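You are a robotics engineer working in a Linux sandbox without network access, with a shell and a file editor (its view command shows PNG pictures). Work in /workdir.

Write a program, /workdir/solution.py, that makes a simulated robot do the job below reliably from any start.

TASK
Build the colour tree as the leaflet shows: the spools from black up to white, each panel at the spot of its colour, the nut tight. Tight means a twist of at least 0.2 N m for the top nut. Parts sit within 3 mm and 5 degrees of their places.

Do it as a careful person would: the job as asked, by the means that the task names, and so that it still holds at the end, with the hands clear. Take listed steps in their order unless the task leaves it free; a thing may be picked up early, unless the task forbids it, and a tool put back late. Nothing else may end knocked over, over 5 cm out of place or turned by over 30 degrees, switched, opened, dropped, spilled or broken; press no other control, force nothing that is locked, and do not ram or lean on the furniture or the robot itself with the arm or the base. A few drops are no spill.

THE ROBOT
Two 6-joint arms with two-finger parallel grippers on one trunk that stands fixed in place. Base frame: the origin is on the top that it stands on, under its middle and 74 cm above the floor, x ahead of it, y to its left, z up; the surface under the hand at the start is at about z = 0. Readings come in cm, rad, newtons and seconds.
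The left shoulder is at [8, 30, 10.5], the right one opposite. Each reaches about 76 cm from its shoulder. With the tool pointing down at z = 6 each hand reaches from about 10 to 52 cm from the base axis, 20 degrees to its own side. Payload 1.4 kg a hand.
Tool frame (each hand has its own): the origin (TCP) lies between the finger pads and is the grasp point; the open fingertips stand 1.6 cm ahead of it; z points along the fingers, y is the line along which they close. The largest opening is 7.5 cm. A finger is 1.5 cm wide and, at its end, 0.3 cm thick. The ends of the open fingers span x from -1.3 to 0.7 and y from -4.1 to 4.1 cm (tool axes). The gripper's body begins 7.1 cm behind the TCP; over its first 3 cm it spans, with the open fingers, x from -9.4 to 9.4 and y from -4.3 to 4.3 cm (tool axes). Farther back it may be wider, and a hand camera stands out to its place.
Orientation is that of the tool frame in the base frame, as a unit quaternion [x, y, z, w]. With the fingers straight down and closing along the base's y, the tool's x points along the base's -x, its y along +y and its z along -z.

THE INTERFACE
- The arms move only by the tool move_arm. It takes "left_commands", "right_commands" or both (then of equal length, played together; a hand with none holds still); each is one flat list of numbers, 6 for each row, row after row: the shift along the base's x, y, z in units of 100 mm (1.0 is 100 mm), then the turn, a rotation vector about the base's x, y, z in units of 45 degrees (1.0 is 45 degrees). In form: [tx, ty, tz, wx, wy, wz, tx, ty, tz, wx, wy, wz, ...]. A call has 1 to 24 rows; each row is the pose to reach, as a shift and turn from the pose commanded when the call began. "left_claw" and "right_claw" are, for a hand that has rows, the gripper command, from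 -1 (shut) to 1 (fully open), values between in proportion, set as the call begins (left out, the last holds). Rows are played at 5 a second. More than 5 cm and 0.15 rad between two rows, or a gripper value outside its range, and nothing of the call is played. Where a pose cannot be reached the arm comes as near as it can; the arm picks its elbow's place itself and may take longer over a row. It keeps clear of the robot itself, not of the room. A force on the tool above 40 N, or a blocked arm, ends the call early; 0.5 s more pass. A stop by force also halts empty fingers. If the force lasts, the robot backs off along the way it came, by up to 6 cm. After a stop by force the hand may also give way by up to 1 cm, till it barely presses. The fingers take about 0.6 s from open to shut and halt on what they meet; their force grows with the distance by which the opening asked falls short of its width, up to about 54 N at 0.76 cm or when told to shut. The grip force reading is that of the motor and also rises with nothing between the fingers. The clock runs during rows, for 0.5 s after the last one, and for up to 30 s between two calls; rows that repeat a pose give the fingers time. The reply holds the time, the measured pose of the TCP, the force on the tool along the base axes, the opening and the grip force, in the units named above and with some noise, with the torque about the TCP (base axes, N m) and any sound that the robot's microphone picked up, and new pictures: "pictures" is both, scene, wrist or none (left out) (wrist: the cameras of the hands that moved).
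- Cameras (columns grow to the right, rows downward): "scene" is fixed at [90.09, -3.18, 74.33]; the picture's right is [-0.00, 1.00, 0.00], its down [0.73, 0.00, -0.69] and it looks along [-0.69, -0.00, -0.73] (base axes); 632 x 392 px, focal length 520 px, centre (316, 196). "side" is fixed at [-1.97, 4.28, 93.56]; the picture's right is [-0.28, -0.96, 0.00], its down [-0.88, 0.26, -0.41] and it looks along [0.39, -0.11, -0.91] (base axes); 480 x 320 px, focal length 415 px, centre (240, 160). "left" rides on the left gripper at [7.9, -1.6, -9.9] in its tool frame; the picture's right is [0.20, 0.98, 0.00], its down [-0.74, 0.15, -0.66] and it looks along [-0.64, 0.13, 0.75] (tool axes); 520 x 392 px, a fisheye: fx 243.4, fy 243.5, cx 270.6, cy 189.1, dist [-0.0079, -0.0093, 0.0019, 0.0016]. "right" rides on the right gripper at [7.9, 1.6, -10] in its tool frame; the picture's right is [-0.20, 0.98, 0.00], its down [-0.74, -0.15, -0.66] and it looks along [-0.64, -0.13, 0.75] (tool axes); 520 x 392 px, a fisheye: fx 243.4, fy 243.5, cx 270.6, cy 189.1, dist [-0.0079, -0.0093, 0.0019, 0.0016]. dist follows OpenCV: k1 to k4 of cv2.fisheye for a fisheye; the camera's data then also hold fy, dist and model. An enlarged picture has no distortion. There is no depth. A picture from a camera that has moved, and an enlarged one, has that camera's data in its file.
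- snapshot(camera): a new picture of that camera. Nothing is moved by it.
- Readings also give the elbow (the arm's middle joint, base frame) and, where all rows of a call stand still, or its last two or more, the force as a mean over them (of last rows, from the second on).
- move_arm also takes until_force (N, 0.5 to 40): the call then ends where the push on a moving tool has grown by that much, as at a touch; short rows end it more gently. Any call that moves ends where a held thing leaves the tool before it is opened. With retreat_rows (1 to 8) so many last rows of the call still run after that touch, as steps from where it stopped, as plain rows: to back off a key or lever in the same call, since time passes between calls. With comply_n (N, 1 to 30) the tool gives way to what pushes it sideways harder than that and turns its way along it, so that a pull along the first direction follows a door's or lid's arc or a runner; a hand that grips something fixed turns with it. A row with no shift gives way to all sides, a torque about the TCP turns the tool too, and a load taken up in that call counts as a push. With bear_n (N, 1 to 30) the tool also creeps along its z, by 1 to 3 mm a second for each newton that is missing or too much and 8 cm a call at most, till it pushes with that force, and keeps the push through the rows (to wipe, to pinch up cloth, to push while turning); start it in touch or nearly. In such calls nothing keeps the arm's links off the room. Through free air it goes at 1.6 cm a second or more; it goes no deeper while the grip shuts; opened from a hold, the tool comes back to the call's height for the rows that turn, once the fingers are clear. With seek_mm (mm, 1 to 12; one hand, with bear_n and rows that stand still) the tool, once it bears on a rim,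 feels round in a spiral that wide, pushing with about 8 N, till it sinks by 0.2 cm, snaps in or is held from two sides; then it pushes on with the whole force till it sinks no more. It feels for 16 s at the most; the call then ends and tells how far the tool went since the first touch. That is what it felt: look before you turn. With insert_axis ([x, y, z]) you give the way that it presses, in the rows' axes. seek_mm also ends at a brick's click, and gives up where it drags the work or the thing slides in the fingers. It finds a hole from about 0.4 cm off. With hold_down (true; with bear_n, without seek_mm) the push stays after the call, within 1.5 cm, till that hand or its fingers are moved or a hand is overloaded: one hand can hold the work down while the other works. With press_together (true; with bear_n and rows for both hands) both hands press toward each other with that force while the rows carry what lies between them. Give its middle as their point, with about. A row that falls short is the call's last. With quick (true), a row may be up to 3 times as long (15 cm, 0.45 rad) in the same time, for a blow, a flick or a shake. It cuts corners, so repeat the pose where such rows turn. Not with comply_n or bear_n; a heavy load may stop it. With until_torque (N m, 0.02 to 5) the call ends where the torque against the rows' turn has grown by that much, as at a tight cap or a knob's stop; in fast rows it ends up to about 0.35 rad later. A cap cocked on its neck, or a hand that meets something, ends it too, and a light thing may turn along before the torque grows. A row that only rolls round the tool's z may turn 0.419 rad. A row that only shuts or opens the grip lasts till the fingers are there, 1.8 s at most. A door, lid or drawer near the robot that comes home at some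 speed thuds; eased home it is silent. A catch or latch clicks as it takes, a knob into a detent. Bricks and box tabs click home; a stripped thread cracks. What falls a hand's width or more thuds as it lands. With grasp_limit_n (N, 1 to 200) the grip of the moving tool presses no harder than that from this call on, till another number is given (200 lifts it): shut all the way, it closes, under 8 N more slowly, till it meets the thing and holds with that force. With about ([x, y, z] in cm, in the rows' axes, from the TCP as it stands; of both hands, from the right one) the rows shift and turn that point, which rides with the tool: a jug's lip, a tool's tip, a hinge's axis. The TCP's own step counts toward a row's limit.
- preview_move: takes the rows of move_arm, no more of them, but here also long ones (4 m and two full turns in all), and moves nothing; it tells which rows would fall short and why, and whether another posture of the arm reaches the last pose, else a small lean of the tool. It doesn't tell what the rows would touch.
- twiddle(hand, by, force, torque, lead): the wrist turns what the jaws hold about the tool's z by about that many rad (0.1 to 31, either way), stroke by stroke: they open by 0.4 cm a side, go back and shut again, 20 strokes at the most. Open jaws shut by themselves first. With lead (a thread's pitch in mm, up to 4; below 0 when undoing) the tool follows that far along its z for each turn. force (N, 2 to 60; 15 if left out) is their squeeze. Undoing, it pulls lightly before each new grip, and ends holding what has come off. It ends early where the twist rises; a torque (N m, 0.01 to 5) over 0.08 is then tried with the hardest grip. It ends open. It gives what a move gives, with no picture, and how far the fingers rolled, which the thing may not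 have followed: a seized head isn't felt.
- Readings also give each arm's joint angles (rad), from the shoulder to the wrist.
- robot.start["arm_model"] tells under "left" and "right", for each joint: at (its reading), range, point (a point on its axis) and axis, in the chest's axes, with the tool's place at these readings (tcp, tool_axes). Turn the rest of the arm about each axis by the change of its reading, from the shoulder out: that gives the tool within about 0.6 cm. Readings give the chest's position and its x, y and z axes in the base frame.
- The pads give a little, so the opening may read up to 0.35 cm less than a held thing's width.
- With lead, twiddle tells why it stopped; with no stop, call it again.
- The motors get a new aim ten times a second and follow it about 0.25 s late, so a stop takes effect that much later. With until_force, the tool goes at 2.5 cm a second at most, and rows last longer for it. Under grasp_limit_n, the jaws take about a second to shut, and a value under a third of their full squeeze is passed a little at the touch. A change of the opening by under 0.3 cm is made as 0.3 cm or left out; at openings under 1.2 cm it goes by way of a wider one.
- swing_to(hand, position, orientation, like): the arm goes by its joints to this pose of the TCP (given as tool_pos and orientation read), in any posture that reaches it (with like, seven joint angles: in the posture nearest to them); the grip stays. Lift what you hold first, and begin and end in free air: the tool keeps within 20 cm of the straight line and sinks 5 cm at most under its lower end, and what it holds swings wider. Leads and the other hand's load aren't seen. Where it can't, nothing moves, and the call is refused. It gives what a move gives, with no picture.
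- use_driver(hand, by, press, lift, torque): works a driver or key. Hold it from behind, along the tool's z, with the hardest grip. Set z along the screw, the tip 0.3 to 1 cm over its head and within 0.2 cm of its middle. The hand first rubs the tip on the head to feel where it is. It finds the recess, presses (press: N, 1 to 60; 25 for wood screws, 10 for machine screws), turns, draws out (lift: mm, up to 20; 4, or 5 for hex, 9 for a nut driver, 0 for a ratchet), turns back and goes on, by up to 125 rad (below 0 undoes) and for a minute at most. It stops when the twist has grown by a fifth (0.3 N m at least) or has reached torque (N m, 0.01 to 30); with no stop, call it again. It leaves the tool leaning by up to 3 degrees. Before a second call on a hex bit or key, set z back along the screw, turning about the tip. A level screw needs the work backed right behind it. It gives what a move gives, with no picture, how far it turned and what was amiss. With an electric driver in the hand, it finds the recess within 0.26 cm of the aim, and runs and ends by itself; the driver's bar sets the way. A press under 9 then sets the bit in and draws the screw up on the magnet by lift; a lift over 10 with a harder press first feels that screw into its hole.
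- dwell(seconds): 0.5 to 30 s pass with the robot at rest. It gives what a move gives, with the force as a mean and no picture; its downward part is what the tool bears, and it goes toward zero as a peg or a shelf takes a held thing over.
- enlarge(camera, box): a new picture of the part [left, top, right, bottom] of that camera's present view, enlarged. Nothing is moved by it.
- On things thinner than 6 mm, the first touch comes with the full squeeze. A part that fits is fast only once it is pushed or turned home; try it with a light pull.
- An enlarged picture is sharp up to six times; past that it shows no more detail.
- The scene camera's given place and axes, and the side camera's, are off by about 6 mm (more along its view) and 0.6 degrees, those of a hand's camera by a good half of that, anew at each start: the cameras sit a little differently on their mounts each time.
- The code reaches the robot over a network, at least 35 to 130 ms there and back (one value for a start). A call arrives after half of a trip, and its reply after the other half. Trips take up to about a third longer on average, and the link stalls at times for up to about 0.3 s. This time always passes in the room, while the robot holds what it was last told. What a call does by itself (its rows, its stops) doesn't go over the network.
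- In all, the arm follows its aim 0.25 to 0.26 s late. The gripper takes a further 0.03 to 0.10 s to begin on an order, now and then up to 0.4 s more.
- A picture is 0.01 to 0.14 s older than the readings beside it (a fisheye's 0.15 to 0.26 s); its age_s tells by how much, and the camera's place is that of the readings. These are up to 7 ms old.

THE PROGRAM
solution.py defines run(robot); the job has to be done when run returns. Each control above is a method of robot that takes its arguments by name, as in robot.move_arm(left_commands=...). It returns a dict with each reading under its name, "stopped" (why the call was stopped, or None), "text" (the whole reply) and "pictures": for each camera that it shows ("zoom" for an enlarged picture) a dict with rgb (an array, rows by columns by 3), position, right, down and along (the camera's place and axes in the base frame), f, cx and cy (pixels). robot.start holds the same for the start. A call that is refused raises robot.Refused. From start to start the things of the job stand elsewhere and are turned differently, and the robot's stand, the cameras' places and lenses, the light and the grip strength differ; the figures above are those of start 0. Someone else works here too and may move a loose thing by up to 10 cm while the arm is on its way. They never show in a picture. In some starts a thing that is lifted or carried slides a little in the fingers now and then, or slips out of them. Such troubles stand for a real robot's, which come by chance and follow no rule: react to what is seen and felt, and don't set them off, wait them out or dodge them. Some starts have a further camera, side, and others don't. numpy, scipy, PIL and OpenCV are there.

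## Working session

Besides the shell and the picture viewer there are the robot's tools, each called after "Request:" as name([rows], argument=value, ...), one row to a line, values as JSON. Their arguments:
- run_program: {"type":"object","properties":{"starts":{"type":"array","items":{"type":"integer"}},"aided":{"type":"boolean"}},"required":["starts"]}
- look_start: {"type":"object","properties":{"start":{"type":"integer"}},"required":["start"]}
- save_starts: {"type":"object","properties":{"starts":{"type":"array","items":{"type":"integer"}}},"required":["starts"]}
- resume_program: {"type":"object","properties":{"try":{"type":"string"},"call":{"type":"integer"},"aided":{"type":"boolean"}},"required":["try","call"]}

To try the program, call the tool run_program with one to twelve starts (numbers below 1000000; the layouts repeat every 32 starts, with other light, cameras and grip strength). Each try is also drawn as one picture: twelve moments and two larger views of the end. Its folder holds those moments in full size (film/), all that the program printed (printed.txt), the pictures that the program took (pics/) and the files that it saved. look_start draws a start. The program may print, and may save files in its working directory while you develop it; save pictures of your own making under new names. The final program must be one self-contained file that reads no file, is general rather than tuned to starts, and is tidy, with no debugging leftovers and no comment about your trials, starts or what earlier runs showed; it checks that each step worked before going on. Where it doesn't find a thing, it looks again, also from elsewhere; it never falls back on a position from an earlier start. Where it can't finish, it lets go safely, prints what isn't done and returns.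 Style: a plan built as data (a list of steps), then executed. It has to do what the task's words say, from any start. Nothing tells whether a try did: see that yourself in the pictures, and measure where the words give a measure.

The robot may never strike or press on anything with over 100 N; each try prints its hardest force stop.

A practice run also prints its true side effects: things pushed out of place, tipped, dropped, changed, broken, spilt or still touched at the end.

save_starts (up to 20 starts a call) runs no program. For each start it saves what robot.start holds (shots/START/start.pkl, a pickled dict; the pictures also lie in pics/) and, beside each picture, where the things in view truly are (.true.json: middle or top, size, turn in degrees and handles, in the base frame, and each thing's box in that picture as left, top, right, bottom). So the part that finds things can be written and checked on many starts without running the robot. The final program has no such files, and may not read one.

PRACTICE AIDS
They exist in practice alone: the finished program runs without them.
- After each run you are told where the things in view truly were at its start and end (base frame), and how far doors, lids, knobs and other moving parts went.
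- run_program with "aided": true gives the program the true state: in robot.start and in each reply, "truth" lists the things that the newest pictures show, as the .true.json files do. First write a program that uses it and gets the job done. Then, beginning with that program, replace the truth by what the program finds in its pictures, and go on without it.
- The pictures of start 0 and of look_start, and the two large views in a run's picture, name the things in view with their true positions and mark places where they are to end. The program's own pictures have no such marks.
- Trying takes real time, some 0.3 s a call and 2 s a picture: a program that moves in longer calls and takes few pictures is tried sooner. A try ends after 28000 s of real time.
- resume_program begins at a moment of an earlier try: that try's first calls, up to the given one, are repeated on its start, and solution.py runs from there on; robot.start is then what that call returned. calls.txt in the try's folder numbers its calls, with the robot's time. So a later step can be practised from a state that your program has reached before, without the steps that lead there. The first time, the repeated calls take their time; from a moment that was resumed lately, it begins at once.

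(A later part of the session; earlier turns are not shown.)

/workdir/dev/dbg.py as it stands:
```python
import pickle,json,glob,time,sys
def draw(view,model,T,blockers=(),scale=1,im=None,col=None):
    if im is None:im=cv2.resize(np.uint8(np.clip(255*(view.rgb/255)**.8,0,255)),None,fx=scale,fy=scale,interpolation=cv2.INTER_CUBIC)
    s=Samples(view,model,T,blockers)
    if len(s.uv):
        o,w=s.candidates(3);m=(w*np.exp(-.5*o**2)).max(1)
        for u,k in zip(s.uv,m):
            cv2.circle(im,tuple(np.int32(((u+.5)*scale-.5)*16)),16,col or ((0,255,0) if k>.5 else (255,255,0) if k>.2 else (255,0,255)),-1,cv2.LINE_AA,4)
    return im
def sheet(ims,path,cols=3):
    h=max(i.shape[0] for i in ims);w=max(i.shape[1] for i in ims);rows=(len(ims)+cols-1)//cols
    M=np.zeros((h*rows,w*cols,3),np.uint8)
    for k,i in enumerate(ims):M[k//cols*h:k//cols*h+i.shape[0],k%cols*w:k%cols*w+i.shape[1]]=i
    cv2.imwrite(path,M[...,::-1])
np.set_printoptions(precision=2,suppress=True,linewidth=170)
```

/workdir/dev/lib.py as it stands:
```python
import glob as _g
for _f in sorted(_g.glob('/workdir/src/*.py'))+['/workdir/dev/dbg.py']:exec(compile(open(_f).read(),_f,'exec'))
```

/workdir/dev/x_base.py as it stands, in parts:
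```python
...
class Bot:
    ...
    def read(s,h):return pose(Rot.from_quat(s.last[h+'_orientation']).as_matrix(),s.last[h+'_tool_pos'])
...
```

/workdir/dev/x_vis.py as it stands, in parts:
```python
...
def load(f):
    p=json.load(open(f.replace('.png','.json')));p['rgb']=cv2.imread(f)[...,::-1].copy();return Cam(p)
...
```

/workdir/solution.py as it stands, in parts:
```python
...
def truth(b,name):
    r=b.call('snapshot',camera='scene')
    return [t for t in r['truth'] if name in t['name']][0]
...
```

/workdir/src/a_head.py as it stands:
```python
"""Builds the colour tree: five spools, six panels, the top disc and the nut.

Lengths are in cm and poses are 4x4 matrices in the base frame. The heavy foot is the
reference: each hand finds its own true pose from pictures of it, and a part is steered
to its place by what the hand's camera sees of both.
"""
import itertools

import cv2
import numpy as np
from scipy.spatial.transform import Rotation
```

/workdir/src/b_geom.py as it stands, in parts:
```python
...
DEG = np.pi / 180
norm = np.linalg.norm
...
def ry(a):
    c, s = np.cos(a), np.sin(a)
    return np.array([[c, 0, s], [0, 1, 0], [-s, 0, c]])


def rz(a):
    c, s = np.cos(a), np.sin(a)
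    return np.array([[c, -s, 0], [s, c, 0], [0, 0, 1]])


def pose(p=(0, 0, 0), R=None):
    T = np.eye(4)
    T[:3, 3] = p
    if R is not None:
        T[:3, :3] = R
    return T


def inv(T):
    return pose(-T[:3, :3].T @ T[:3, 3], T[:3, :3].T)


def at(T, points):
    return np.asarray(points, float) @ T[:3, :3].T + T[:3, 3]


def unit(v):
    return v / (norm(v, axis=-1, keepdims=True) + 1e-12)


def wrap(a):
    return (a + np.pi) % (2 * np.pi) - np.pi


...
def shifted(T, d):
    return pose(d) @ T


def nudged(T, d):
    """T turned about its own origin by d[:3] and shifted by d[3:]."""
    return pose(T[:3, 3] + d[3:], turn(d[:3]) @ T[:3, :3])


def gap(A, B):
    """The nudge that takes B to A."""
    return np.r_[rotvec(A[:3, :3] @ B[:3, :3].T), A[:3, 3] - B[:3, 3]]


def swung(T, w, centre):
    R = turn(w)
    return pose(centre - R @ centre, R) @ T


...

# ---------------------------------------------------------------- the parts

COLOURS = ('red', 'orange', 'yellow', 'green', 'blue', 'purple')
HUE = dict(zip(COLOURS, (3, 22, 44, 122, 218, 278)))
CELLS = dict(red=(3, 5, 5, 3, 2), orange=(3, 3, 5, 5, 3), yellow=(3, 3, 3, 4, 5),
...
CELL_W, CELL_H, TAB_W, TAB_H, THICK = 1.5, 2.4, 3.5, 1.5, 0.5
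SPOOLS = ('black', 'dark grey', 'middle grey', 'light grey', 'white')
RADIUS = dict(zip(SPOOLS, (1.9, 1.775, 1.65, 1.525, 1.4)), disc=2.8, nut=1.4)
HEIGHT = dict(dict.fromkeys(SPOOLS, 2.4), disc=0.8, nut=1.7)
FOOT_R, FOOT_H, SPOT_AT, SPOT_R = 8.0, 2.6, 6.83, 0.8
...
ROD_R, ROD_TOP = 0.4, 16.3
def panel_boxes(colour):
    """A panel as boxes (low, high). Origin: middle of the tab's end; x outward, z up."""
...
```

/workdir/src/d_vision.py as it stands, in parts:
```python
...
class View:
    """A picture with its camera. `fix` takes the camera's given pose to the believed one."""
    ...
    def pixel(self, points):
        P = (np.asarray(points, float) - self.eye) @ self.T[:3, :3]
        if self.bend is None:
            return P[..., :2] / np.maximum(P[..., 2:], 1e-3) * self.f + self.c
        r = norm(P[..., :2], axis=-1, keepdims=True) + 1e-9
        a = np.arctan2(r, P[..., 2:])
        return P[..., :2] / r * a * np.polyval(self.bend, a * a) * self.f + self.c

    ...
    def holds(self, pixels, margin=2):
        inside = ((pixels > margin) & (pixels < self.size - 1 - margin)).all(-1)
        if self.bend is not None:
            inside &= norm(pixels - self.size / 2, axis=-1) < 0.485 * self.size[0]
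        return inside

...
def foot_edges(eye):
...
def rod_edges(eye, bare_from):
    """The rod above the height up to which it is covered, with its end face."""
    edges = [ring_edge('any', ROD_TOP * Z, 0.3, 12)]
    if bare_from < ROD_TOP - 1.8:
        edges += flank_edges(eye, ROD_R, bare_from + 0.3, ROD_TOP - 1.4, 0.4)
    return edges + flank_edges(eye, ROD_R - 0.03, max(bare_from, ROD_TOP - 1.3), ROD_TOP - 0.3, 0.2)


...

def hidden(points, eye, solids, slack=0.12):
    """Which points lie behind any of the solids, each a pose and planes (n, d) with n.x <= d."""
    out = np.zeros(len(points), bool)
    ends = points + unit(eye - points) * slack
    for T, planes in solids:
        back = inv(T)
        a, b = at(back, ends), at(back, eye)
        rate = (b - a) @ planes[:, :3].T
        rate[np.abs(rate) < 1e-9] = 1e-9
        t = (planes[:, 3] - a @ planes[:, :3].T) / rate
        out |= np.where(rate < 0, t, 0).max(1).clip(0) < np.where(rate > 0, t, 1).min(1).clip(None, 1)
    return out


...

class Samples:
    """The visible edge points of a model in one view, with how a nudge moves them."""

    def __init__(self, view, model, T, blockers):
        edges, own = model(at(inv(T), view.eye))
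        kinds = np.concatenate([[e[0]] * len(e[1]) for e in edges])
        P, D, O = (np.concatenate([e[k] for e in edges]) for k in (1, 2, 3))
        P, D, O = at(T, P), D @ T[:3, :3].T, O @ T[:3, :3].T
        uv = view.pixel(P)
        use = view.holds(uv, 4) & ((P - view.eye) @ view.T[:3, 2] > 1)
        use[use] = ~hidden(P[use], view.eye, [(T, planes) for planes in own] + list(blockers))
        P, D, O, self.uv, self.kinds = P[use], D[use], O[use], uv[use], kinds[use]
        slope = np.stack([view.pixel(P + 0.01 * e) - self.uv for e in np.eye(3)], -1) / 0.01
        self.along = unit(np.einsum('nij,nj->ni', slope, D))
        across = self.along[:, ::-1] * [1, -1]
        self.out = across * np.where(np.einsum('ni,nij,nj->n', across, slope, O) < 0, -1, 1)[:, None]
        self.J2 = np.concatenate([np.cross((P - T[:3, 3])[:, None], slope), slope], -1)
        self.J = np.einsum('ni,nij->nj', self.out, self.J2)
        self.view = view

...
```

```bash
cd /workdir; python3 - <<'E'
import re
s=open('src/a_head.py').read()
s=s.replace("from scipy.spatial.transform import Rotation","from scipy.spatial import ConvexHull\nfrom scipy.spatial.transform import Rotation")
open('src/a_head.py','w').write(s)
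s=open('src/b_geom.py').read()
s=s.replace('''

# ---------------------------------------------------------------- the parts
''','''

BEVELS = unit(np.array([d for d in itertools.product((-1, 0, 1), repeat=3) if 0 < np.abs(d).sum() < 3]))


class Solid:
    """A convex body, given by its corners."""

    def __init__(self, corners, planes=None):
        self.corners = np.array(corners, float)
        if planes is None:
            normals = np.unique(np.r_[ConvexHull(self.corners).equations[:, :3], BEVELS].round(4), axis=0)
            planes = np.c_[normals, -(self.corners @ normals.T).max(0)]
        self.planes = planes
        self.centre = self.corners.mean(0)
        self.radius = norm(self.corners - self.centre, axis=1).max()

    def moved(self, T):
        return Solid(at(T, self.corners), self.planes @ inv(T))

    def distance(self, points):
        return (self.planes[:, :3] @ points.T + self.planes[:, 3:]).max(0)

    def hides(self, points, eye):
        rate = self.planes[:, :3] @ (eye - points).T
        rate[np.abs(rate) < 1e-9] = 1e-9
        t = -(self.planes[:, :3] @ points.T + self.planes[:, 3:]) / rate
        return np.where(rate < 0, t, 0).max(0).clip(0) < np.where(rate > 0, t, 1).min(0).clip(None, 1)


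def box(low, high):
    return Solid(list(itertools.product(*zip(low, high))))


def drum(radius, z0, z1, x=0.0, y=0.0):
    return Solid([(x + radius * np.cos(a), y + radius * np.sin(a), z)
                  for a in np.arange(16) * np.pi / 8 for z in (z0, z1)])


def moved(solids, T):
    return [solid.moved(T) for solid in solids]


def hidden(points, eye, solids, slack=0.12):
    """Which of the points lie behind any of the solids."""
    ends = points + unit(eye - points) * slack
    middle = ends.mean(0)
    spread = norm(ends - middle, axis=1).max()
    out = np.zeros(len(points), bool)
    for solid in solids:
        share = np.clip((solid.centre - eye) @ (middle - eye) / norm(middle - eye) ** 2, 0, 1)
        if norm(eye + share * (middle - eye) - solid.centre) < solid.radius + spread:
            out |= solid.hides(ends, eye)
    return out


def clearance(points, radii, solids, enough=4.0):
    """For each set of balls (..., n, 3), its least distance from the solids."""
    flat = points.reshape(-1, 3)
    radii = np.broadcast_to(radii, points.shape[:-1]).ravel()
    least = np.full(len(flat), enough)
    low, high = flat.min(0), flat.max(0)
    for solid in solids:
        reach = solid.radius + enough
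        if norm(solid.centre - solid.centre.clip(low, high)) < reach + radii.max():
            d = flat - solid.centre
            near = np.flatnonzero(np.einsum('ij,ij->i', d, d) < (reach + radii) ** 2)
            least[near] = np.minimum(least[near], solid.distance(flat[near]) - radii[near])
    return least.reshape(points.shape[:-1]).min(-1)


# ---------------------------------------------------------------- the parts
''')
s=s.replace('''def at(T, points):
    return np.asarray(points, float) @ T[:3, :3].T + T[:3, 3]
''','''def at(T, points):
    """The points, given in the frame T; for a stack of frames, a stack of results."""
    origin = T[..., None, :3, 3] if T.ndim > 2 else T[:3, 3]
    return np.asarray(points, float) @ T[..., :3, :3].swapaxes(-1, -2) + origin
''')
s+='''

SHAPE = {name: [drum(RADIUS[name], 0, HEIGHT[name])] for name in RADIUS}
SHAPE.update({colour: [box(*b) for b in panel_boxes(colour)] for colour in COLOURS})
SHAPE['foot'] = [drum(FOOT_R, 0, FOOT_H), drum(ROD_R, FOOT_H, ROD_TOP)]
SHAPE['stand'] = [box((-4.75, -8.5, 0), (4.75, 8.5, 2.2))]
'''
open('src/b_geom.py','w').write(s)
s=open('src/d_vision.py').read()
a=s.index('def hidden(');b=s.index('class Samples')
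s=s[:a]+s[b:]
s=s.replace("use[use] = ~hidden(P[use], view.eye, [(T, planes) for planes in own] + list(blockers))","use &= ~hidden(P, view.eye, moved(own, T) + list(blockers))")
open('src/d_vision.py','w').write(s)
E
cat > src/c_kin.py <<'E'


# ---------------------------------------------------------------- the robot's shape and reach

BASES = dict(left=(6, 30, 10.5), right=(6, -30, 10.5))
UPPER_ARM, FOREARM, FOREARM_BEND, WRIST_LINK = 26.4, 25.225, 0.2402, 7.4
WRIST = np.array([-4.4, 0, -16.63])
LINKS = ((0, 0, 0), (2, 0, 0), (0, 0, UPPER_ARM), ry(-FOREARM_BEND) @ Z * FOREARM, (0, 0, WRIST_LINK), (0, 0, 0))
AXES = (2, 1, 1, 1, 0, 2)
LOW = np.array([-2.58, -1.535, 0.035, -1.535, -1.535, -2.059])
HIGH = np.array([2.58, 2.059, 3.054, 1.535, 1.535, 2.059])
LEVERS = np.array([40, 45, 38, 28, 22, 14])
FULL_OPENING, FINGERTIP = 7.5, 1.6
# Cuts through a finger in the tool frame: z, least x, greatest x, thickness.
FINGER = np.array([(-6.5, -10, 0.8, 4), (-5.3, -9, 0.8, 3.2), (-4, -6, 0.8, 2.2), (-2, -4, 0.8, 1.2),
                   (0, -2.2, 0.75, 0.6), (FINGERTIP, -0.8, 0.7, 0.3)])


def chain(base, q):
    """The frames of the six links and of the tool, for one posture or a stack of them."""
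    q = np.asarray(q, float)
    frames = [base]
    for joint, (axis, link) in enumerate(zip(AXES, LINKS)):
        a, b = (axis + 1) % 3, (axis + 2) % 3
        T = np.tile(pose(link), q.shape[:-1] + (1, 1))
        T[..., a, a] = T[..., b, b] = np.cos(q[..., joint])
        T[..., b, a] = np.sin(q[..., joint])
        T[..., a, b] = -T[..., b, a]
        frames.append(frames[-1] @ T)
    return frames[1:] + [frames[-1] @ pose(-WRIST)]


def posture(base, T):
    """The joint angles for a tool pose, or a stack of them; too far a pose gets a straight elbow."""
    T = inv(base) @ T
    R, w = T[..., :3, :3], T[..., :3, :3] @ WRIST + T[..., :3, 3]
    yaw = np.arctan2(w[..., 1], w[..., 0])
    c, s = np.cos(yaw)[..., None], np.sin(yaw)[..., None]
    ahead, beside = c * R[..., 0, :] + s * R[..., 1, :], c * R[..., 1, :] - s * R[..., 0, :]
    pitch = np.arctan2(ahead[..., 2], R[..., 2, 2])
    r = np.hypot(w[..., 0], w[..., 1]) - LINKS[1][0] - WRIST_LINK * np.sin(pitch)
    z = w[..., 2] - WRIST_LINK * np.cos(pitch)
    elbow = np.arccos(np.clip((r * r + z * z - UPPER_ARM ** 2 - FOREARM ** 2) / (2 * UPPER_ARM * FOREARM), -1, 1))
    shoulder = np.arctan2(r, z) - np.arctan2(FOREARM * np.sin(elbow), UPPER_ARM + FOREARM * np.cos(elbow))
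    elbow = elbow + FOREARM_BEND
    return np.stack([yaw, shoulder, elbow, wrap(pitch - shoulder - elbow),
                     -np.arcsin(beside[..., 2].clip(-1, 1)), np.arctan2(beside[..., 0], beside[..., 1])], -1)


def beads(a, b, radius):
    """Balls (x, y, z, radius) that fill the rod from a to b."""
    n = int(norm(np.subtract(b, a)) / (1.3 * radius)) + 2
    return np.c_[np.linspace(a, b, n), np.full(n, radius)]


@functools.lru_cache
def hand_balls(opening, camera_y):
    balls = [beads((-4.4, 0, -11), (-4.4, 0, -18), 3.2), beads((0, 0, -12), (6.5, camera_y, -11.5), 1.1),
             [(8.3, camera_y, -10.5, 2.0)]]
    balls += [beads((x, -4.2, -7.3), (x, 4.2, -7.3), 1.7) for x in (-8.2, -5.6, -3, -0.6)]
    for z in (1.3, 0.7, 0, -0.8, -1.6, -2.5, -3.6, -5.1):
        x0, x1, thick = (np.interp(z, FINGER[:, 0], FINGER[:, k]) for k in (1, 2, 3))
        r = max(0.3, thick / 2)
        for y in np.array([-0.5, 0.5]) * (opening + thick):
            balls.append(beads((x0 + r, y, z), (x1 - r, y, z), r))
    return np.concatenate(balls)


@functools.lru_cache
def hand_solids(opening, camera_y):
    solids = [Solid([(x, side * (opening / 2 + y), z) for z, x0, x1, thick in cuts
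                     for x in (x0, x1) for y in (0, thick)])
              for side in (-1, 1) for cuts in (FINGER[:3], FINGER[2:])]
    return solids + [box((-9.5, -5.5, -8.6), (0.8, 5.5, -6)), drum(3, -20, -8.6, x=-4.4),
                     box((-1.5, -1.6, -13.2), (6, 1.6, -10.8))]


CAMERA_BOX = box((-1.7, -1.7, -3), (1.7, 1.7, -0.2))
# The links as rods: frame, one end, other end, radius.
RODS = ((1, (0, 0, 9), (0, 0, UPPER_ARM), 4.5), (2, (-4, 0, 3), LINKS[3], 4.2), (3, (0, 0, 0), (-4, 0, 2), 3.8),
        (3, (-7.3, 0, WRIST_LINK), (0, 0, WRIST_LINK), 3.6))
LINK_BALLS = [(frame, beads(a, b, r)) for frame, a, b, r in RODS]
LINK_SOLIDS = [(frame, Solid([np.add(end, r * d) for end in (a, b) for d in BEVELS])) for frame, a, b, r in RODS]
MAST = [drum(4.8, 0, 7), drum(2.6, 7, 90)]
ARM_FEET = [solid for x, y, z in BASES.values()
            for solid in (drum(5, 0, z + 3, x, y), box((x - 4.5, y - 10.5, 0), (x + 4.5, y + 10.5, 1)))]
# The leaflet leans back beyond the work, and the arms stay in front of it.
BEYOND = Solid([(x, y, z) for x, z in ((50, 0), (57, 28), (90, 28), (90, 0)) for y in (-60, 60)])


def plan_path(start, goal, free, low, high, rounds=400):
    """Postures from start to goal whose straight links are all free, or None."""
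    rng = np.random.default_rng(1)

    def link(a, b):
        n = int(np.abs((b - a) * LEVERS).sum() / 1.5) + 2
        return all(free(np.linspace(a, b, k)[1:]).all() for k in (min(n, 6), n))

    def branch(tree, index):
        return [] if index is None else branch(tree, tree[index][1]) + [tree[index][0]]

    def nearest(tree, q):
        return int(np.argmin([norm((node - q) * LEVERS) for node, _ in tree]))

    if link(start, goal):
        return [start, goal]
    trees = [(start, None)], [(goal, None)]
    for round_ in range(rounds):
        own, other = trees if round_ % 2 else trees[::-1]
        raised = own[0][0] - np.array([0, 1, rng.uniform(-1, 1), 0, 0, 0]) * rng.uniform(0.1, 0.7)
        wish = np.clip(raised if round_ < 30 else rng.uniform(low, high), low, high)
        i = 0 if round_ < 30 else nearest(own, wish)
        way = wish - own[i][0]
        new = own[i][0] + way * min(1, rng.uniform(5, 40) / norm(way * LEVERS + 1e-9))
        if link(own[i][0], new):
            own.append((new, i))
            j = nearest(other, new)
            if link(new, other[j][0]):
                path = branch(own, len(own) - 1) + branch(other, j)[::-1]
                path = path if own is trees[0] else path[::-1]
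                short = [0]
                while short[-1] < len(path) - 1:
                    i = short[-1]
                    short.append(next((k for k in range(len(path) - 1, i + 1, -1) if link(path[i], path[k])), i + 1))
                return [path[k] for k in short]
    return None
E
sed -i 's/^import itertools/import functools\nimport itertools/' src/a_head.py
cat > /tmp/t.py <<'E'
exec(open('dev/lib.py').read())
log=pickle.load(open('runs/004_start0/log.pkl','rb'))
ims=[]
def rd(r,h):return pose(r[h+'_tool_pos'],Rotation.from_quat(r[h+'_orientation']).as_matrix())
last=None
for i,(n,k,r) in enumerate(log):
    if 'left_tool_pos' in r:last=r
    for c,p in r.get('pictures',{}).items():
        if p['position'][2]>60 and c in('scene','side'):
            v=View(p);im=cv2.resize(np.uint8(255*(v.rgb/255)**.6),None,fx=1.5,fy=1.5)
            for h in BASES:
                B=pose(BASES[h]);q=posture(B,rd(last,h));F=chain(B,q)
                assert np.allclose(F[-1],rd(last,h),atol=1e-4)
                for f,b in LINK_BALLS+[(6,hand_balls(round(last[h+'_gripper_width'],1),1.6 if h=='right' else -1.6))]:
                    P=at(F[f],b[:,:3])
                    for x,rr in zip(P,b[:,3]):
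                        u=v.pixel(x)*1.5;cv2.circle(im,tuple(np.int32(u)),int(1.5*rr*v.f[0]/((x-v.eye)@v.T[:3,2])),(0,255,0) if f==6 else (255,255,0),1)
            for s in MAST+ARM_FEET:
                cv2.polylines(im,[cv2.convexHull(np.int32(v.pixel(s.corners[s.corners[:,2]<50])*1.5))],True,(0,255,255),1)
            ims.append(im);print(i,c)
sheet([ims[0],ims[1],ims[-1],ims[-3]],'/tmp/m.png',2)
E
python3 /tmp/t.py
```

```text
0 scene
0 side
40 scene
42 scene
45 scene
```

View /tmp/m.png

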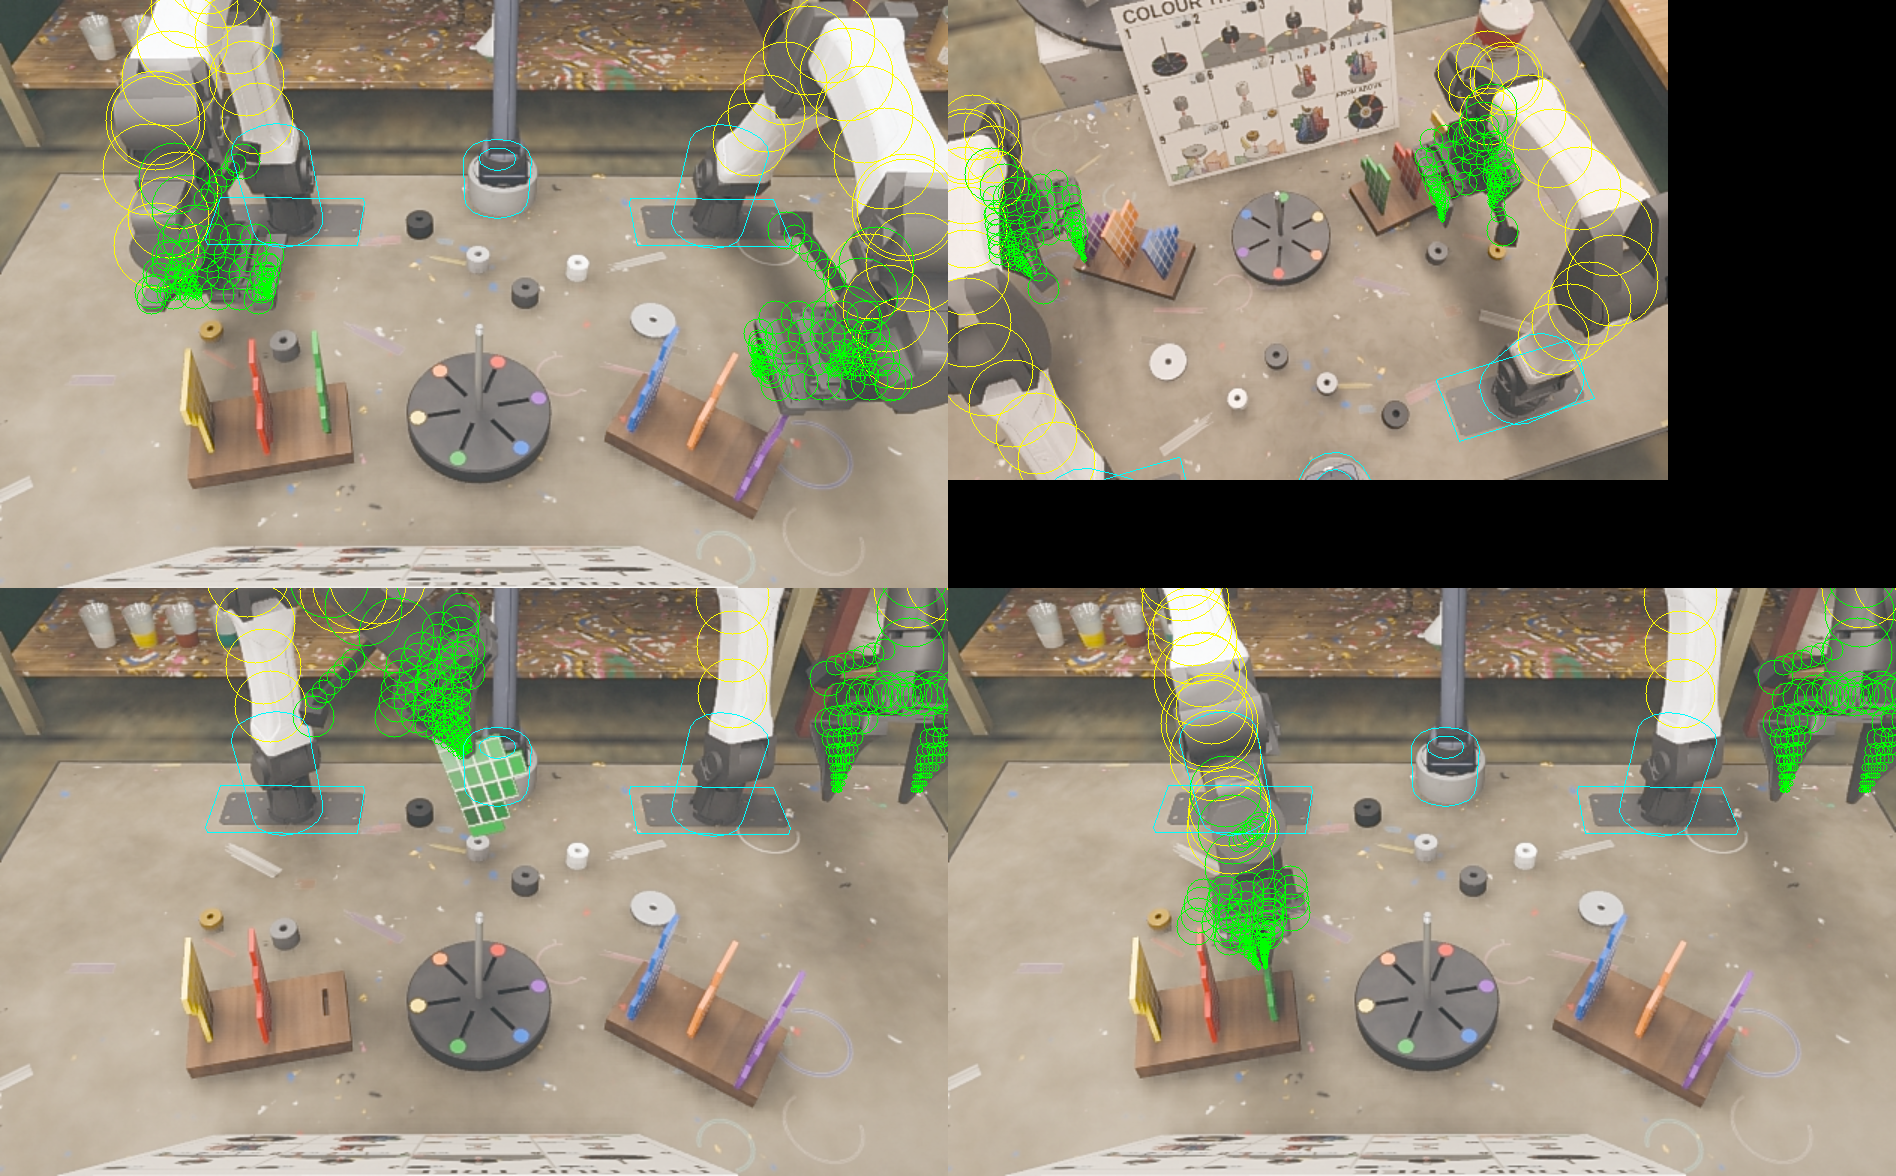

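```bash
cd /workdir; cat > /tmp/t.py <<'E'
exec(open('dev/lib.py').read())
def rd(r,h):return pose(r[h+'_tool_pos'],Rotation.from_quat(r[h+'_orientation']).as_matrix())
for run in ('004_start0','006_start3','006_start9'):
  log=pickle.load(open(f'runs/{run}/log.pkl','rb'));n0=0;E=[]
  for i,(n,k,r) in enumerate(log):
    if n=='enlarge' and n0<5:
        p=r['pictures']['zoom'];n0+=1
        print(k['camera'],k['box'],p['rgb'].shape,round(p['f']),round(p['cx']),round(p['cy']),list(r.keys()) if n0==1 else '')
    if n=='move_arm':
        for h in BASES:
            if h+'_commands' in k:E.append(gap(rd(r,h),k['cmd'][h]))
  E=np.array(E);E[:,:3]/=DEG;print(run,E.mean(0),E.std(0),np.abs(E).max(0))
print({k:v for k,v in r.items() if k not in('pictures','truth')})
E
python3 /tmp/t.py
```

```text
scene [130, 3, 404, 173] (392, 632, 3) 1199 429 445 ['stopped', 'text', '2.31 times; it has an f, cx and cy of its own', 'truth', 'pictures']
scene [137, 12, 428, 193] (392, 632, 3) 1126 389 398 
scene [137, 12, 428, 193] (392, 632, 3) 1126 389 398 
right [222, 118, 320, 192] (520, 520, 3) 1236 258 441 
right [218, 88, 332, 174] (520, 520, 3) 1022 239 523 
004_start0 [-0.02  0.21 -0.15  0.01  0.   -0.05] [0.62 1.23 0.82 0.43 0.21 0.23] [1.94 3.33 1.78 1.27 0.52 0.62]
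scene [341, 194, 472, 275] (392, 632, 3) 2598 -121 10 ['stopped', 'text', '4.82 times; it has an f, cx and cy of its own', 'truth', 'pictures']
side [97, 171, 211, 246] (320, 480, 3) 1589 602 -44 
scene [146, 216, 280, 298] (392, 632, 3) 2540 802 -92 
side [212, 79, 305, 141] (320, 480, 3) 1948 144 418 
left [0, 0, 271, 186] (520, 520, 3) 242 519 519 
006_start3 [ 0.05  0.08 -0.05  0.   -0.02 -0.04] [0.42 0.44 0.46 0.14 0.12 0.13] [1.02 1.19 0.99 0.45 0.3  0.38]
scene [319, 230, 464, 320] (392, 632, 3) 2346 -13 -148 ['stopped', 'text', '4.36 times; it has an f, cx and cy of its own', 'truth', 'pictures']
side [100, 51, 197, 115] (320, 480, 3) 1733 693 541 
scene [125, 209, 263, 294] (392, 632, 3) 2466 875 -58 
side [245, 84, 348, 153] (320, 480, 3) 1624 -22 352 
left [98, 0, 356, 159] (520, 520, 3) 305 374 484 
006_start9 [-0.13  0.28 -0.   -0.05 -0.02 -0.11] [0.47 0.49 0.45 0.15 0.14 0.16] [1.22 1.11 1.03 0.61 0.46 0.47]
{'stopped': None, 'text': "time: 133.7\nleft_tool_pos: [34.27, 29.93, 28.42]\nleft_orientation: [0.006, 0.934, 0.004, 0.358]\nleft_contact_force: [-0.9, -0.1, 0.2]\nleft_mean force: [0.23, -0.01, 0.39]\nleft_torque: [0.05, 0.07, 0.01]\nleft_gripper_width: 7.5\nleft_gripper_force: 0.1\nleft_joint angles: [0.009, -0.302, 0.0, 1.548, 1.162, 1.58, -0.005]\nleft_elbow: [0.12, 30.1, 35.7]\nright_tool_pos: [33.93, -29.4, 27.98]\nright_orientation: [0.001, 0.934, 0.005, 0.356]\nright_contact_force: [1.1, -0.2, 2.0]\nright_mean force: [0.8, -0.1, 1.95]\nright_torque: [0.05, 0.07, -0.03]\nright_gripper_width: 7.5\nright_gripper_force: 0.0\nright_joint angles: [0.021, -0.318, 0.0, 1.576, 1.155, 1.576, 0.021]\nright_elbow: [-0.21, -30.1, 35.6]\nright joints allow a turn about the tool's z of: [2.094, -2.094]\nchest position: [0.01, 0.01, 10.49]\nchest axes: [[1.0,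 0.0, 0.0], [0.0, 1.0, 0.0], [0.0, 0.0, 1.0]]", 'time': 133.7, 'left_tool_pos': [34.27, 29.93, 28.42], 'left_orientation': [0.006, 0.934, 0.004, 0.358], 'left_contact_force': [-0.9, -0.1, 0.2], 'left_mean force': [0.23, -0.01, 0.39], 'left_torque': [0.05, 0.07, 0.01], 'left_gripper_width': 7.5, 'left_gripper_force': 0.1, 'left_joint angles': [0.009, -0.302, 0.0, 1.548, 1.162, 1.58, -0.005], 'left_elbow': [0.12, 30.1, 35.7], 'right_tool_pos': [33.93, -29.4, 27.98], 'right_orientation': [0.001, 0.934, 0.005, 0.356], 'right_contact_force': [1.1, -0.2, 2.0], 'right_mean force': [0.8, -0.1, 1.95], 'right_torque': [0.05, 0.07, -0.03], 'right_gripper_width': 7.5, 'right_gripper_force': 0.0, 'right_joint angles': [0.021, -0.318, 0.0, 1.576, 1.155, 1.576, 0.021], 'right_elbow': [-0.21, -30.1, 35.6], "right joints allow a turn about the tool's z of": [2.094, -2.094], 'chest position': [0.01, 0.01, 10.49], 'chest axes': [[1.0, 0.0, 0.0], [0.0, 1.0, 0.0], [0.0, 0.0, 1.0]]}
```

```bash
cd /workdir; df -h . | tail -1; du -sh runs/*; cat > src/f_arm.py <<'E'


# ---------------------------------------------------------------- cameras and arms

class Trouble(Exception):
    """Something did not go as meant; the step may be tried again."""


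def learned(cov, slopes, prior, found, nudge):
    """What a fit, begun with the doubt `prior`, tells of unknowns that nudge its thing by `slopes`."""
    gain = cov @ slopes.T @ np.linalg.inv(prior)
    return gain @ nudge, cov - gain @ (prior - found.cov) @ gain.T


class Scene:
    """Where the things are believed to be, and the robot's latest readings."""

    def __init__(self, robot):
        self.robot, self.readings = robot, robot.start
        self.lying = {}
        self.stands = {}
        self.built = []
        self.arms = [Arm(self, side) for side in BASES]
        self.fixed = [Camera(self, name) for name in ('side', 'scene') if name in robot.start['pictures']]

    def other(self, arm):
        return self.arms[arm is self.arms[0]]

    def things(self, without=None):
        """The solids of all that is on the table."""
        solids = [s for name, T in self.lying.items() if name != without for s in moved(SHAPE[name], T)]
        return solids + [s for colour, T in self.stands.items() if colour != without for s in moved(STAND, T)]

    def blockers(self, without=None):
        """All that may hide something from a camera."""
        return self.things(without) + [s for arm in self.arms for s in arm.solids(without)]


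class Camera:
    """A fixed camera. The errors of its given place are learned from sightings of the foot."""
    SPREAD = np.r_[[0.7 * DEG] * 3, [1.3] * 3]
    WOBBLE = 0.02, 0.02 * DEG

    def __init__(self, scene, name):
        self.scene, self.name = scene, name
        self.lens = View(scene.robot.start['pictures'][name])
        self.errors = np.zeros(len(self.SPREAD))
        self.cov = np.diag(self.SPREAD ** 2)

    def given(self):
        return self.lens.given

    def place(self, errors):
        return nudged(self.given(), errors)

    def aimed(self):
        """The camera's geometry as it stands now, without a new picture."""
        self.lens.T = self.place(self.errors)
        return self.lens

    def slopes(self, T):
        """How each error would seem to nudge a thing at T."""
        now = self.place(self.errors)
        steps = 1e-4 * np.eye(len(self.errors))
        return np.array([gap(now @ inv(self.place(self.errors + e)) @ T, T) for e in steps]).T / 1e-4

    def doubt(self, T):
        slopes = self.slopes(T)
        return slopes @ self.cov @ slopes.T + doubt(T, *self.WOBBLE, pivot=self.aimed().eye)

    def picture(self, frame=None):
        """The whole view, or an enlarged part (left, top, right, bottom) of it."""
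        if frame is None:
            picture = self.scene.robot.snapshot(camera=self.name)['pictures'][self.name]
        else:
            picture = self.scene.robot.enlarge(camera=self.name, box=[int(v) for v in frame])['pictures']['zoom']
        return View(picture, self.place(self.errors) @ inv(self.given()))

    def close_up(self, points, border=6):
        """An enlarged picture of the points, or None if they are out of view."""
        lens = self.aimed()
        uv = lens.pixel(points[(points - lens.eye) @ lens.T[:3, 2] > 1])
        if not lens.holds(uv).any():
            return None
        half = np.maximum(np.ptp(uv, axis=0) / 2 + border, lens.size / 14)
        middle = (uv.min(0) + uv.max(0)) / 2
        return self.picture(np.r_[(middle - half).clip(0, lens.size), (middle + half).clip(0, lens.size)])

    def register(self, views, model, blockers):
        """Finds the foot in the views, learns from it, and sets the views true to it."""
        foot = self.scene.lying['foot']
        prior = self.doubt(foot)
        found = fit(views, model, foot, prior, blockers)
        if found.support < 0.5 or found.count < 40:
            return None
        step, self.cov = learned(self.cov, self.slopes(foot), prior, found, gap(found.T, foot))
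        self.errors = self.errors + step
        self.cov += np.diag((0.02 * self.SPREAD) ** 2)
        for view in views:
            view.T = foot @ inv(found.T) @ view.T
        return found


class Arm(Camera):
    """An arm with its hand camera. Its errors: joint offsets, sag, its base and the camera's mount."""
    SPREAD = np.r_[[2.2 * DEG] * 6, [0.6 * DEG] * 6, [0.3 * DEG] * 3, 1.0, 1.0, 0.15, [0.35 * DEG] * 3, [0.3] * 3]
    WOBBLE = 0.08, 0.15 * DEG

    def __init__(self, scene, side):
        super().__init__(scene, side)
        self.nominal = pose(BASES[side])
        self.aim = self.reading()
        self.mount = inv(self.aim) @ self.lens.given
        self.camera_y = round(self.mount[1, 3], 1)
        self.load, self.grip = None, None

    # ----- where the arm is

    def reading(self):
        readings = self.scene.readings
        return pose(readings[self.name + '_tool_pos'], Rotation.from_quat(readings[self.name + '_orientation']).as_matrix())

    def width(self):
        return self.scene.readings[self.name + '_gripper_width']

    def bias(self, q, errors):
        """By how much the joints lie from their readings: an offset, and a sag under the hand's weight."""
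        frames = chain(self.nominal, q)
        hand = frames[-1][..., :3, :] @ [-4, 0, -10, 1]
        levers = np.stack([np.cross(F[..., :3, axis], hand - F[..., :3, 3])[..., 2] for F, axis in zip(frames, AXES)], -1)
        return errors[:6] + errors[6:12] * levers / (0.7 * LEVERS)

    def given(self):
        return self.reading() @ self.mount

    def place(self, errors):
        q = posture(self.nominal, self.reading())
        tool = chain(nudged(self.nominal, errors[12:18]), q + self.bias(q, errors))[-1]
        return tool @ nudged(self.mount, errors[18:])

    def base(self):
        return nudged(self.nominal, self.errors[12:18])

    def joints(self, T=None):
        """The true posture now, or that to which a commanded pose leads."""
        q = posture(self.nominal, self.reading() if T is None else T)
        return q + self.bias(q, self.errors)

    def tool(self):
        return chain(self.base(), self.joints())[-1]

    def held(self):
        return self.tool() @ self.grip

    def solids(self, without=None):
        frames = chain(self.base(), self.joints())
        solids = moved(hand_solids(round(self.width(), 1), self.camera_y), frames[-1])
        solids += [solid.moved(frames[k]) for k, solid in LINK_SOLIDS] + [CAMERA_BOX.moved(frames[-1] @ self.mount)]
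        return solids + (moved(SHAPE[self.load], self.held()) if self.load not in (None, without) else [])

    # ----- where it can go

    def limits(self):
        low, high = LOW + self.errors[:6].clip(0) + 0.03, HIGH + self.errors[:6].clip(None, 0) - 0.03
        return np.maximum(low, [-2, -0.75, 0.55, -2, -2, -3]), np.minimum(high, [2, 2, 2.8, 2, 2, 3])

    def room(self, q):
        """How far a posture, or each of a stack, lies from the nearest joint limit."""
        low, high = self.limits()
        return np.minimum(q - low, high - q).min(-1)

    def clearance(self, q, solids, opening=None, cargo=None):
        """The gap to the solids in each posture; cargo is a name with its poses in the tool frame."""
        frames = chain(self.base(), q)
        opening = round(self.width() if opening is None else opening, 1)
        groups = [(frames[k], balls) for k, balls in LINK_BALLS] + [(frames[-1], hand_balls(opening, self.camera_y))]
        if cargo:
            groups.append((frames[-1] @ cargo[1], load_balls(cargo[0])))
        points = np.concatenate([at(T, balls[:, :3]) for T, balls in groups], -2)
        return clearance(points, np.concatenate([balls[:, 3] for _, balls in groups]), solids)

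    def surroundings(self):
        return self.scene.things() + self.scene.other(self).solids() + FIXTURES + [TABLE]

    # ----- moving

    def send(self, aims, **options):
        """Plays commanded poses. Returns why the arm was stopped, if it was."""
        for first in range(0, len(aims), 24):
            part = aims[first:first + 24]
            steps = np.array([gap(T, self.aim) for T in part])
            options[self.name + '_commands'] = np.c_[steps[:, 3:] / 10, steps[:, :3] / (45 * DEG)].ravel().tolist()
            self.scene.readings = self.scene.robot.move_arm(**options)
            self.aim = part[-1]
            if self.scene.readings['stopped']:
                self.aim = self.reading()
                return self.scene.readings['stopped']
        return None

    def play(self, postures, rest=1, **options):
        postures = np.concatenate([postures] + [postures[-1:]] * rest)
        stopped = self.send(chain(self.nominal, postures - self.bias(postures, self.errors))[-1], **options)
        if stopped:
            raise Trouble(f'the {self.name} arm was stopped: {stopped}')

    def jaws(self, opening, **options):
        self.send([self.aim] * 2, **{self.name + '_claw': 2 * min(opening / FULL_OPENING, 1) - 1}, **options)
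        return self.width()

    def glide(self, T, step=1.0, keep=1.0, **options):
        """Moves the tool straight to T. The command keeps this share of its present lead over the arm."""
        now, lead = self.tool(), self.joints(self.aim) - self.joints()
        way = gap(T, now)
        rows = int(max(norm(way[3:]) / step, norm(way[:3]) / min(0.11, step / 12))) + 1
        shares = np.arange(1, rows + 1) / rows
        q = posture(self.base(), np.array([nudged(now, share * way) for share in shares]))
        if self.room(q[-1]) < -0.03:
            raise Trouble(f'the {self.name} arm cannot reach')
        self.play(q + lead * (1 - (1 - keep) * shares[:, None]), **options)

    def settle(self, T, point=(0, 0, 0), within=0.1, angle=1.0 * DEG, rounds=5):
        """Corrects until this point of the tool is where it is at T, and the tool turned nearly so."""
        for _ in range(rounds):
            now = self.tool()
            miss, askew = at(T, point) - at(now, point), norm(gap(T, now)[:3]) > angle
            if norm(miss) < within and not askew:
                return True
            self.glide(T if askew else shifted(now, miss))
        return False

    def travel(self, goal, margin=2.5):
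        """Goes to a posture along a path that keeps clear of everything, slowly where it is narrow."""
        start, solids = self.joints(), self.surroundings()
        cargo = self.load and (self.load, self.grip)
        ends = self.clearance(np.array([start, goal]), solids, cargo=cargo)
        for wide in (margin, margin / 2):
            def free(q):
                away = norm((q[:, None] - [start, goal]) * LEVERS, axis=-1)
                need = np.minimum(wide, (ends - 0.2 + 0.06 * wide * away).min(-1))
                return self.clearance(q, solids, cargo=cargo) > need
            path = plan_path(start, goal, free, *self.limits())
            if path:
                break
        else:
            raise Trouble(f'the {self.name} arm has no free path')
        rows = []
        for a, b in zip(path, path[1:]):
            fine = np.linspace(a, b, 60)
            tools = chain(self.base(), fine)[-1]
            steps = np.array([gap(B, A) for A, B in zip(tools, tools[1:])])
            size = np.maximum(norm(steps[:, 3:], axis=1), 30 * norm(steps[:, :3], axis=1))
            pace = (self.clearance(fine[1:], solids, cargo=cargo) + 0.3).clip(1.0, 3.6)
            clock = np.r_[0, np.cumsum(np.maximum(size / pace, np.abs(b - a).max() / 59 / 0.12))]
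            ticks = np.linspace(0, clock[-1], int(clock[-1]) + 2)[1:]
            rows += [a + (b - a) * share for share in np.interp(ticks, clock, np.linspace(0, 1, 60))] + [b]
        self.play(np.array(rows))

    def go(self, T, **options):
        self.travel(posture(self.base(), T), **options)

    def vantages(self, point, near, far, without=None):
        """Free postures in which the hand's camera has a clear view of the point from above."""
        low, high = self.limits()
        q = np.random.default_rng(len(self.scene.built)).uniform(low + 0.1, high - 0.1, (40000, 6))
        cameras = chain(self.base(), q)[-1] @ self.mount
        way = point - cameras[:, :3, 3]
        x, y, z = np.einsum('nij,ni->jn', cameras[:, :3, :3], way)
        distance = norm(way, axis=1)
        good = (abs(x) < 0.55 * z) & (y > -0.5 * z) & (y < -0.15 * z)
        good &= (distance > near) & (distance < far) & (way[:, 2] < -0.55 * distance)
        q, eyes, things = q[good], cameras[good, :3, 3], self.scene.things(without)
        if len(q):
            clear = self.clearance(q, self.surroundings(), cargo=self.load and (self.load, self.grip)) > 3.9
            q = q[clear & [not hidden(point[None], eye, things)[0] for eye in eyes]]
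        return q
E
python3 - <<'E'
s=open('/workdir/src/c_kin.py').read()
a=s.index('MAST = ');b=s.index('def plan_path')
s=s[:a]+'''TABLE = box((-60, -120, -10), (120, 120, 0))
# The mast, the arms' feet, and the space beyond the work, where the leaflet leans back.
FIXTURES = [drum(4.8, 0, 7), drum(2.6, 7, 90),
            *(drum(5, 0, z + 3, x, y) for x, y, z in BASES.values()),
            Solid([(x, y, z) for x, z in ((50, 0), (57, 28), (90, 28), (90, 0)) for y in (-60, 60)])]


'''+s[b:]
s=s.replace('''CAMERA_BOX =''','''@functools.lru_cache
def load_balls(name):
    if name in COLOURS:
        r = THICK / 2
        return np.concatenate([beads((x, 0, low[2] + r), (x, 0, high[2] - r), 0.6) * [1, 1, 1, r / 0.6]
                               for low, high in panel_boxes(name) for x in np.linspace(low[0] + r, high[0] - r, 7)])
    rim = [(RADIUS[name] - 0.5) * rz(a) @ X for a in np.arange(12) * np.pi / 6] + [0 * X]
    return np.concatenate([beads(p + 0.4 * Z, p + (HEIGHT[name] - 0.4) * Z, 0.55) for p in rim])


CAMERA_BOX =''')
open('/workdir/src/c_kin.py','w').write(s)
s=open('/workdir/src/b_geom.py').read()
s=s.replace("SHAPE['stand'] = [box((-4.75, -8.5, 0), (4.75, 8.5, 2.2))]","STAND_FLOOR = 0.6\nSTAND = [box((-4, -3.1, -STAND_FLOOR), (5.5, 3.1, 1.6))]")
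open('/workdir/src/b_geom.py','w').write(s)
E
cat > dev/spy.py <<'E'


# ---- dev only: logs every call for replay
import pickle as _pk, traceback as _tb, time as _time
class Spy:
    def __init__(s,robot):
        s._r=robot;s.start=robot.start;s.Refused=robot.Refused;s.log=[('start',{},robot.start)];s.truth={}
        s._see(robot.start)
    def _see(s,r):
        for t in r.get('truth',[]) or []:s.truth[t['name']]=t
    def __getattr__(s,name):
        f=getattr(s._r,name)
        def g(**k):
            try:r=f(**k)
            except s.Refused as e:
                s.log.append((name,k,'REFUSED '+str(e)));raise
            s._see(r)
            slim={a:b for a,b in r.items() if a!='text' or name!='move_arm' or r.get('stopped') or 'sound' in b or 'seek_mm' in k}
            if r.get('pictures'):slim['pictures']={c:dict(p,rgb=cv2.imencode('.png',np.ascontiguousarray(p['rgb']),[cv2.IMWRITE_PNG_COMPRESSION,1])[1]) for c,p in r['pictures'].items()}
            s.log.append((name,dict(k),slim));return r
        return g
    def save(s):_pk.dump(s.log,open('log.pkl','wb'))
LONG={'foot':'colour tree foot','disc':'top disc','nut':'top nut',**{c:c+' colour panel' for c in COLOURS},**{c:c+' spool' for c in SPOOLS}}
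def true_pose(t,name):
    R=rz(t['yaw']*DEG);c=np.array(t['centre'],float)
    if name in COLOURS:return pose(c-R@[2,0,6.75],R)
    return pose([c[0],c[1],t['foot_top_z'][0]],R)
np.set_printoptions(precision=2,suppress=True,linewidth=170)
E
cat > build.sh <<'E'
#!/bin/bash
# build.sh            -> final program
# build.sh dev/exp.py -> program + spy + experiment
cd /workdir
if [ -z "$1" ]; then cat src/*.py > solution.py; else cat src/*.py dev/spy.py "$@" > solution.py; fi
python3 -c "import ast;ast.parse(open('solution.py').read())"
E
chmod +x build.sh
cat > dev/e6.py <<'E'
def park_q(arm,out=0.5):
    return np.array([out*np.sign(arm.nominal[1,3]),-0.6,1.5,1.2,0,0])
def run(robot):
    r=Spy(robot)
    try:main(r)
    except Exception:print(_tb.format_exc())
    r.save()
def main(r):
    sc=Scene(r)
    for arm in sc.arms:
        T=arm.tool();q=arm.joints()
        path=[]
        for up in np.arange(1,15,1.5):
            for tilt in np.arange(0,60,1)*DEG:
                qq=posture(arm.base(),shifted(swung(T,-tilt*(rz(q[0])@Y),T[:3,3]),up*Z))
                if arm.room(qq)>0:break
            path.append(qq)
        arm.play(np.array(path),rest=0)
    for arm in sc.arms:arm.travel(park_q(arm))
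    r.log.append(('mark','tiles',{}))
    for cam in sc.fixed:
        cam.picture();v=cam.aimed()
        for y in (-45,-15,15,45):
            for x in (14,40):
                cam.close_up(np.array([(x+a,y+b,z) for a in(-14,14) for b in(-16,16) for z in (0,4)]))
    for n,l in LONG.items():
        if l in r.truth:sc.lying[n]=true_pose(r.truth[l],n)
        else:print('missing',n)
    sc.stands={c:sc.lying[c] for c in COLOURS if c in sc.lying}
    foot=sc.lying['foot']
    def model(eye):return foot_edges(eye)+rod_edges(eye,FOOT_H),SHAPE['foot']
    P=np.concatenate([s.corners for s in moved(SHAPE['foot'],foot)])
    r.log.append(('mark','fixed',{}))
    for cam in sc.fixed:
        v=cam.close_up(P,12);f=v and cam.register([v],model,sc.blockers('foot'))
        print(cam.name,f and (round(f.support,2),f.count))
    for arm in sc.arms:
        r.log.append(('mark','calib',{}))
        t0=_time.process_time();Q=arm.vantages(at(foot,4*Z),24,45,'foot');print(arm.name,len(Q),round(_time.process_time()-t0,1))
        seen=[arm.joints()];out=[]
        for k in range(6):
            d=norm(Q[:,None]-np.array(seen),axis=-1).min(1);q=Q[d.argmax() if k else d.argmin()];seen.append(q)
            arm.travel(q,margin=3.9)
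            vs=[arm.picture()];z=arm.close_up(P,25 if k<2 else 10);vs+=[z] if z else []
            f=arm.register(vs,model,sc.blockers('foot'))
            out.append(f and (round(float(f.support),2),round(float(norm(gap(f.T,foot)[3:])),2),round(float(norm(gap(f.T,foot)[:3])/DEG),1)))
        print(out);print(' off',arm.errors[:12]/DEG,'mount',arm.errors[21:],np.sqrt(np.diag(arm.cov))[21:])
        r.log.append(('mark','scan',{}))
        for a in (-1,-0.35,0.35,1):
            T=arm.base()@pose(R=rz(a))@pose((24,0,13),ry(np.pi-28*DEG));q=posture(arm.base(),T)
            if arm.room(q)>0 and arm.clearance(q[None],arm.surroundings())[0]>2:
                arm.travel(q);arm.picture();arm.picture((140,0,400,200))
            else:print('skip',a,arm.room(q))
        arm.travel(park_q(arm))
E
./build.sh dev/e6.py
cat > dev/fake.py <<'E'
# kinematic stand-in for syntax checks: no pictures that mean anything
exec(open('/workdir/solution.py').read())
import pickle,glob,json,sys
class Fake:
    class Refused(Exception):pass
    def __init__(s,n):
        s.start=pickle.load(open(f'/workdir/shots/{n}/start.pkl','rb'));s.now={k:v for k,v in s.start.items() if k!='pictures'};s.rows=0
        th={}
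        for f in glob.glob(f'/workdir/shots/{n}/pics/*.true.json'):
            for t in json.load(open(f))['things']:th[t['name']]=t
        s.start['truth']=list(th.values())
        s.T={h:pose(s.now[h+'_tool_pos'],Rotation.from_quat(s.now[h+'_orientation']).as_matrix()) for h in BASES}
    def move_arm(s,**k):
        for h in BASES:
            if h+'_commands' in k:
                T0=p=s.T[h]
                for row in np.reshape(k[h+'_commands'],(-1,6)):
                    T=nudged(T0,np.r_[row[3:]*45*DEG,row[:3]*10]);g=gap(T,p);p=T;s.rows+=1
                    assert norm(g[:3])<.15 and norm(g[3:])<5,g
                s.T[h]=T;s.now[h+'_tool_pos']=T[:3,3];s.now[h+'_orientation']=Rotation.from_matrix(T[:3,:3]).as_quat()
            if h+'_claw' in k:s.now[h+'_gripper_width']=(k[h+'_claw']+1)*3.75
        return dict(s.now,stopped=None,pictures={},text='')
    def snapshot(s,camera):return dict(pictures={camera:s.start['pictures'][camera]})
    def enlarge(s,camera,box):return dict(pictures={'zoom':s.start['pictures'][camera]})
if __name__=='__main__':
    import os;os.chdir('/tmp')
    for n in sys.argv[1:]:
        f=Fake(n);t=_time.time();run(f);print('rows',f.rows,round(_time.time()-t,1))
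E
python3 dev/fake.py 0 8
```

```text
/dev/vda        252G  1.8G   80G   3% /
8.3M	runs/002_start0
35M	runs/003_start0
29M	runs/004_start0
27M	runs/005_start0
118M	runs/006_start3
118M	runs/006_start9
17M	runs/007_start0
side (np.float64(0.88), 333)
scene (np.float64(0.89), 349)
left 0 0.1
Traceback (most recent call last):
  File "<string>", line 932, in run
  File "<string>", line 969, in main
ValueError: attempt to get argmin of an empty sequence

rows 81 1.5
side (np.float64(0.79), 204)
scene (np.float64(0.89), 348)
left 0 0.1
Traceback (most recent call last):
  File "<string>", line 932, in run
  File "<string>", line 969, in main
ValueError: attempt to get argmin of an empty sequence

rows 85 1.2
```

```bash
cd /workdir; sed -i 's/(1, (0, 0, 9), (0, 0, UPPER_ARM), 4.5)/(1, (0, 0, 13), (0, 0, UPPER_ARM), 4.5)/' src/c_kin.py; ./build.sh dev/e6.py; python3 dev/fake.py 0 8 13 6 2>&1 | grep -v "^\[\| off"
```

```text
side (np.float64(0.88), 333)
scene (np.float64(0.89), 349)
left 44 0.1
right 46 0.1
rows 465 5.6
side (np.float64(0.79), 204)
scene (np.float64(0.89), 348)
left 14 0.1
right 19 0.1
rows 493 4.9
side (np.float64(0.79), 289)
scene (np.float64(0.85), 339)
left 35 0.1
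right 12 0.1
rows 488 5.3
side (np.float64(0.84), 342)
scene (np.float64(0.59), 228)
left 27 0.1
right 11 0.1
rows 393 4.1
```

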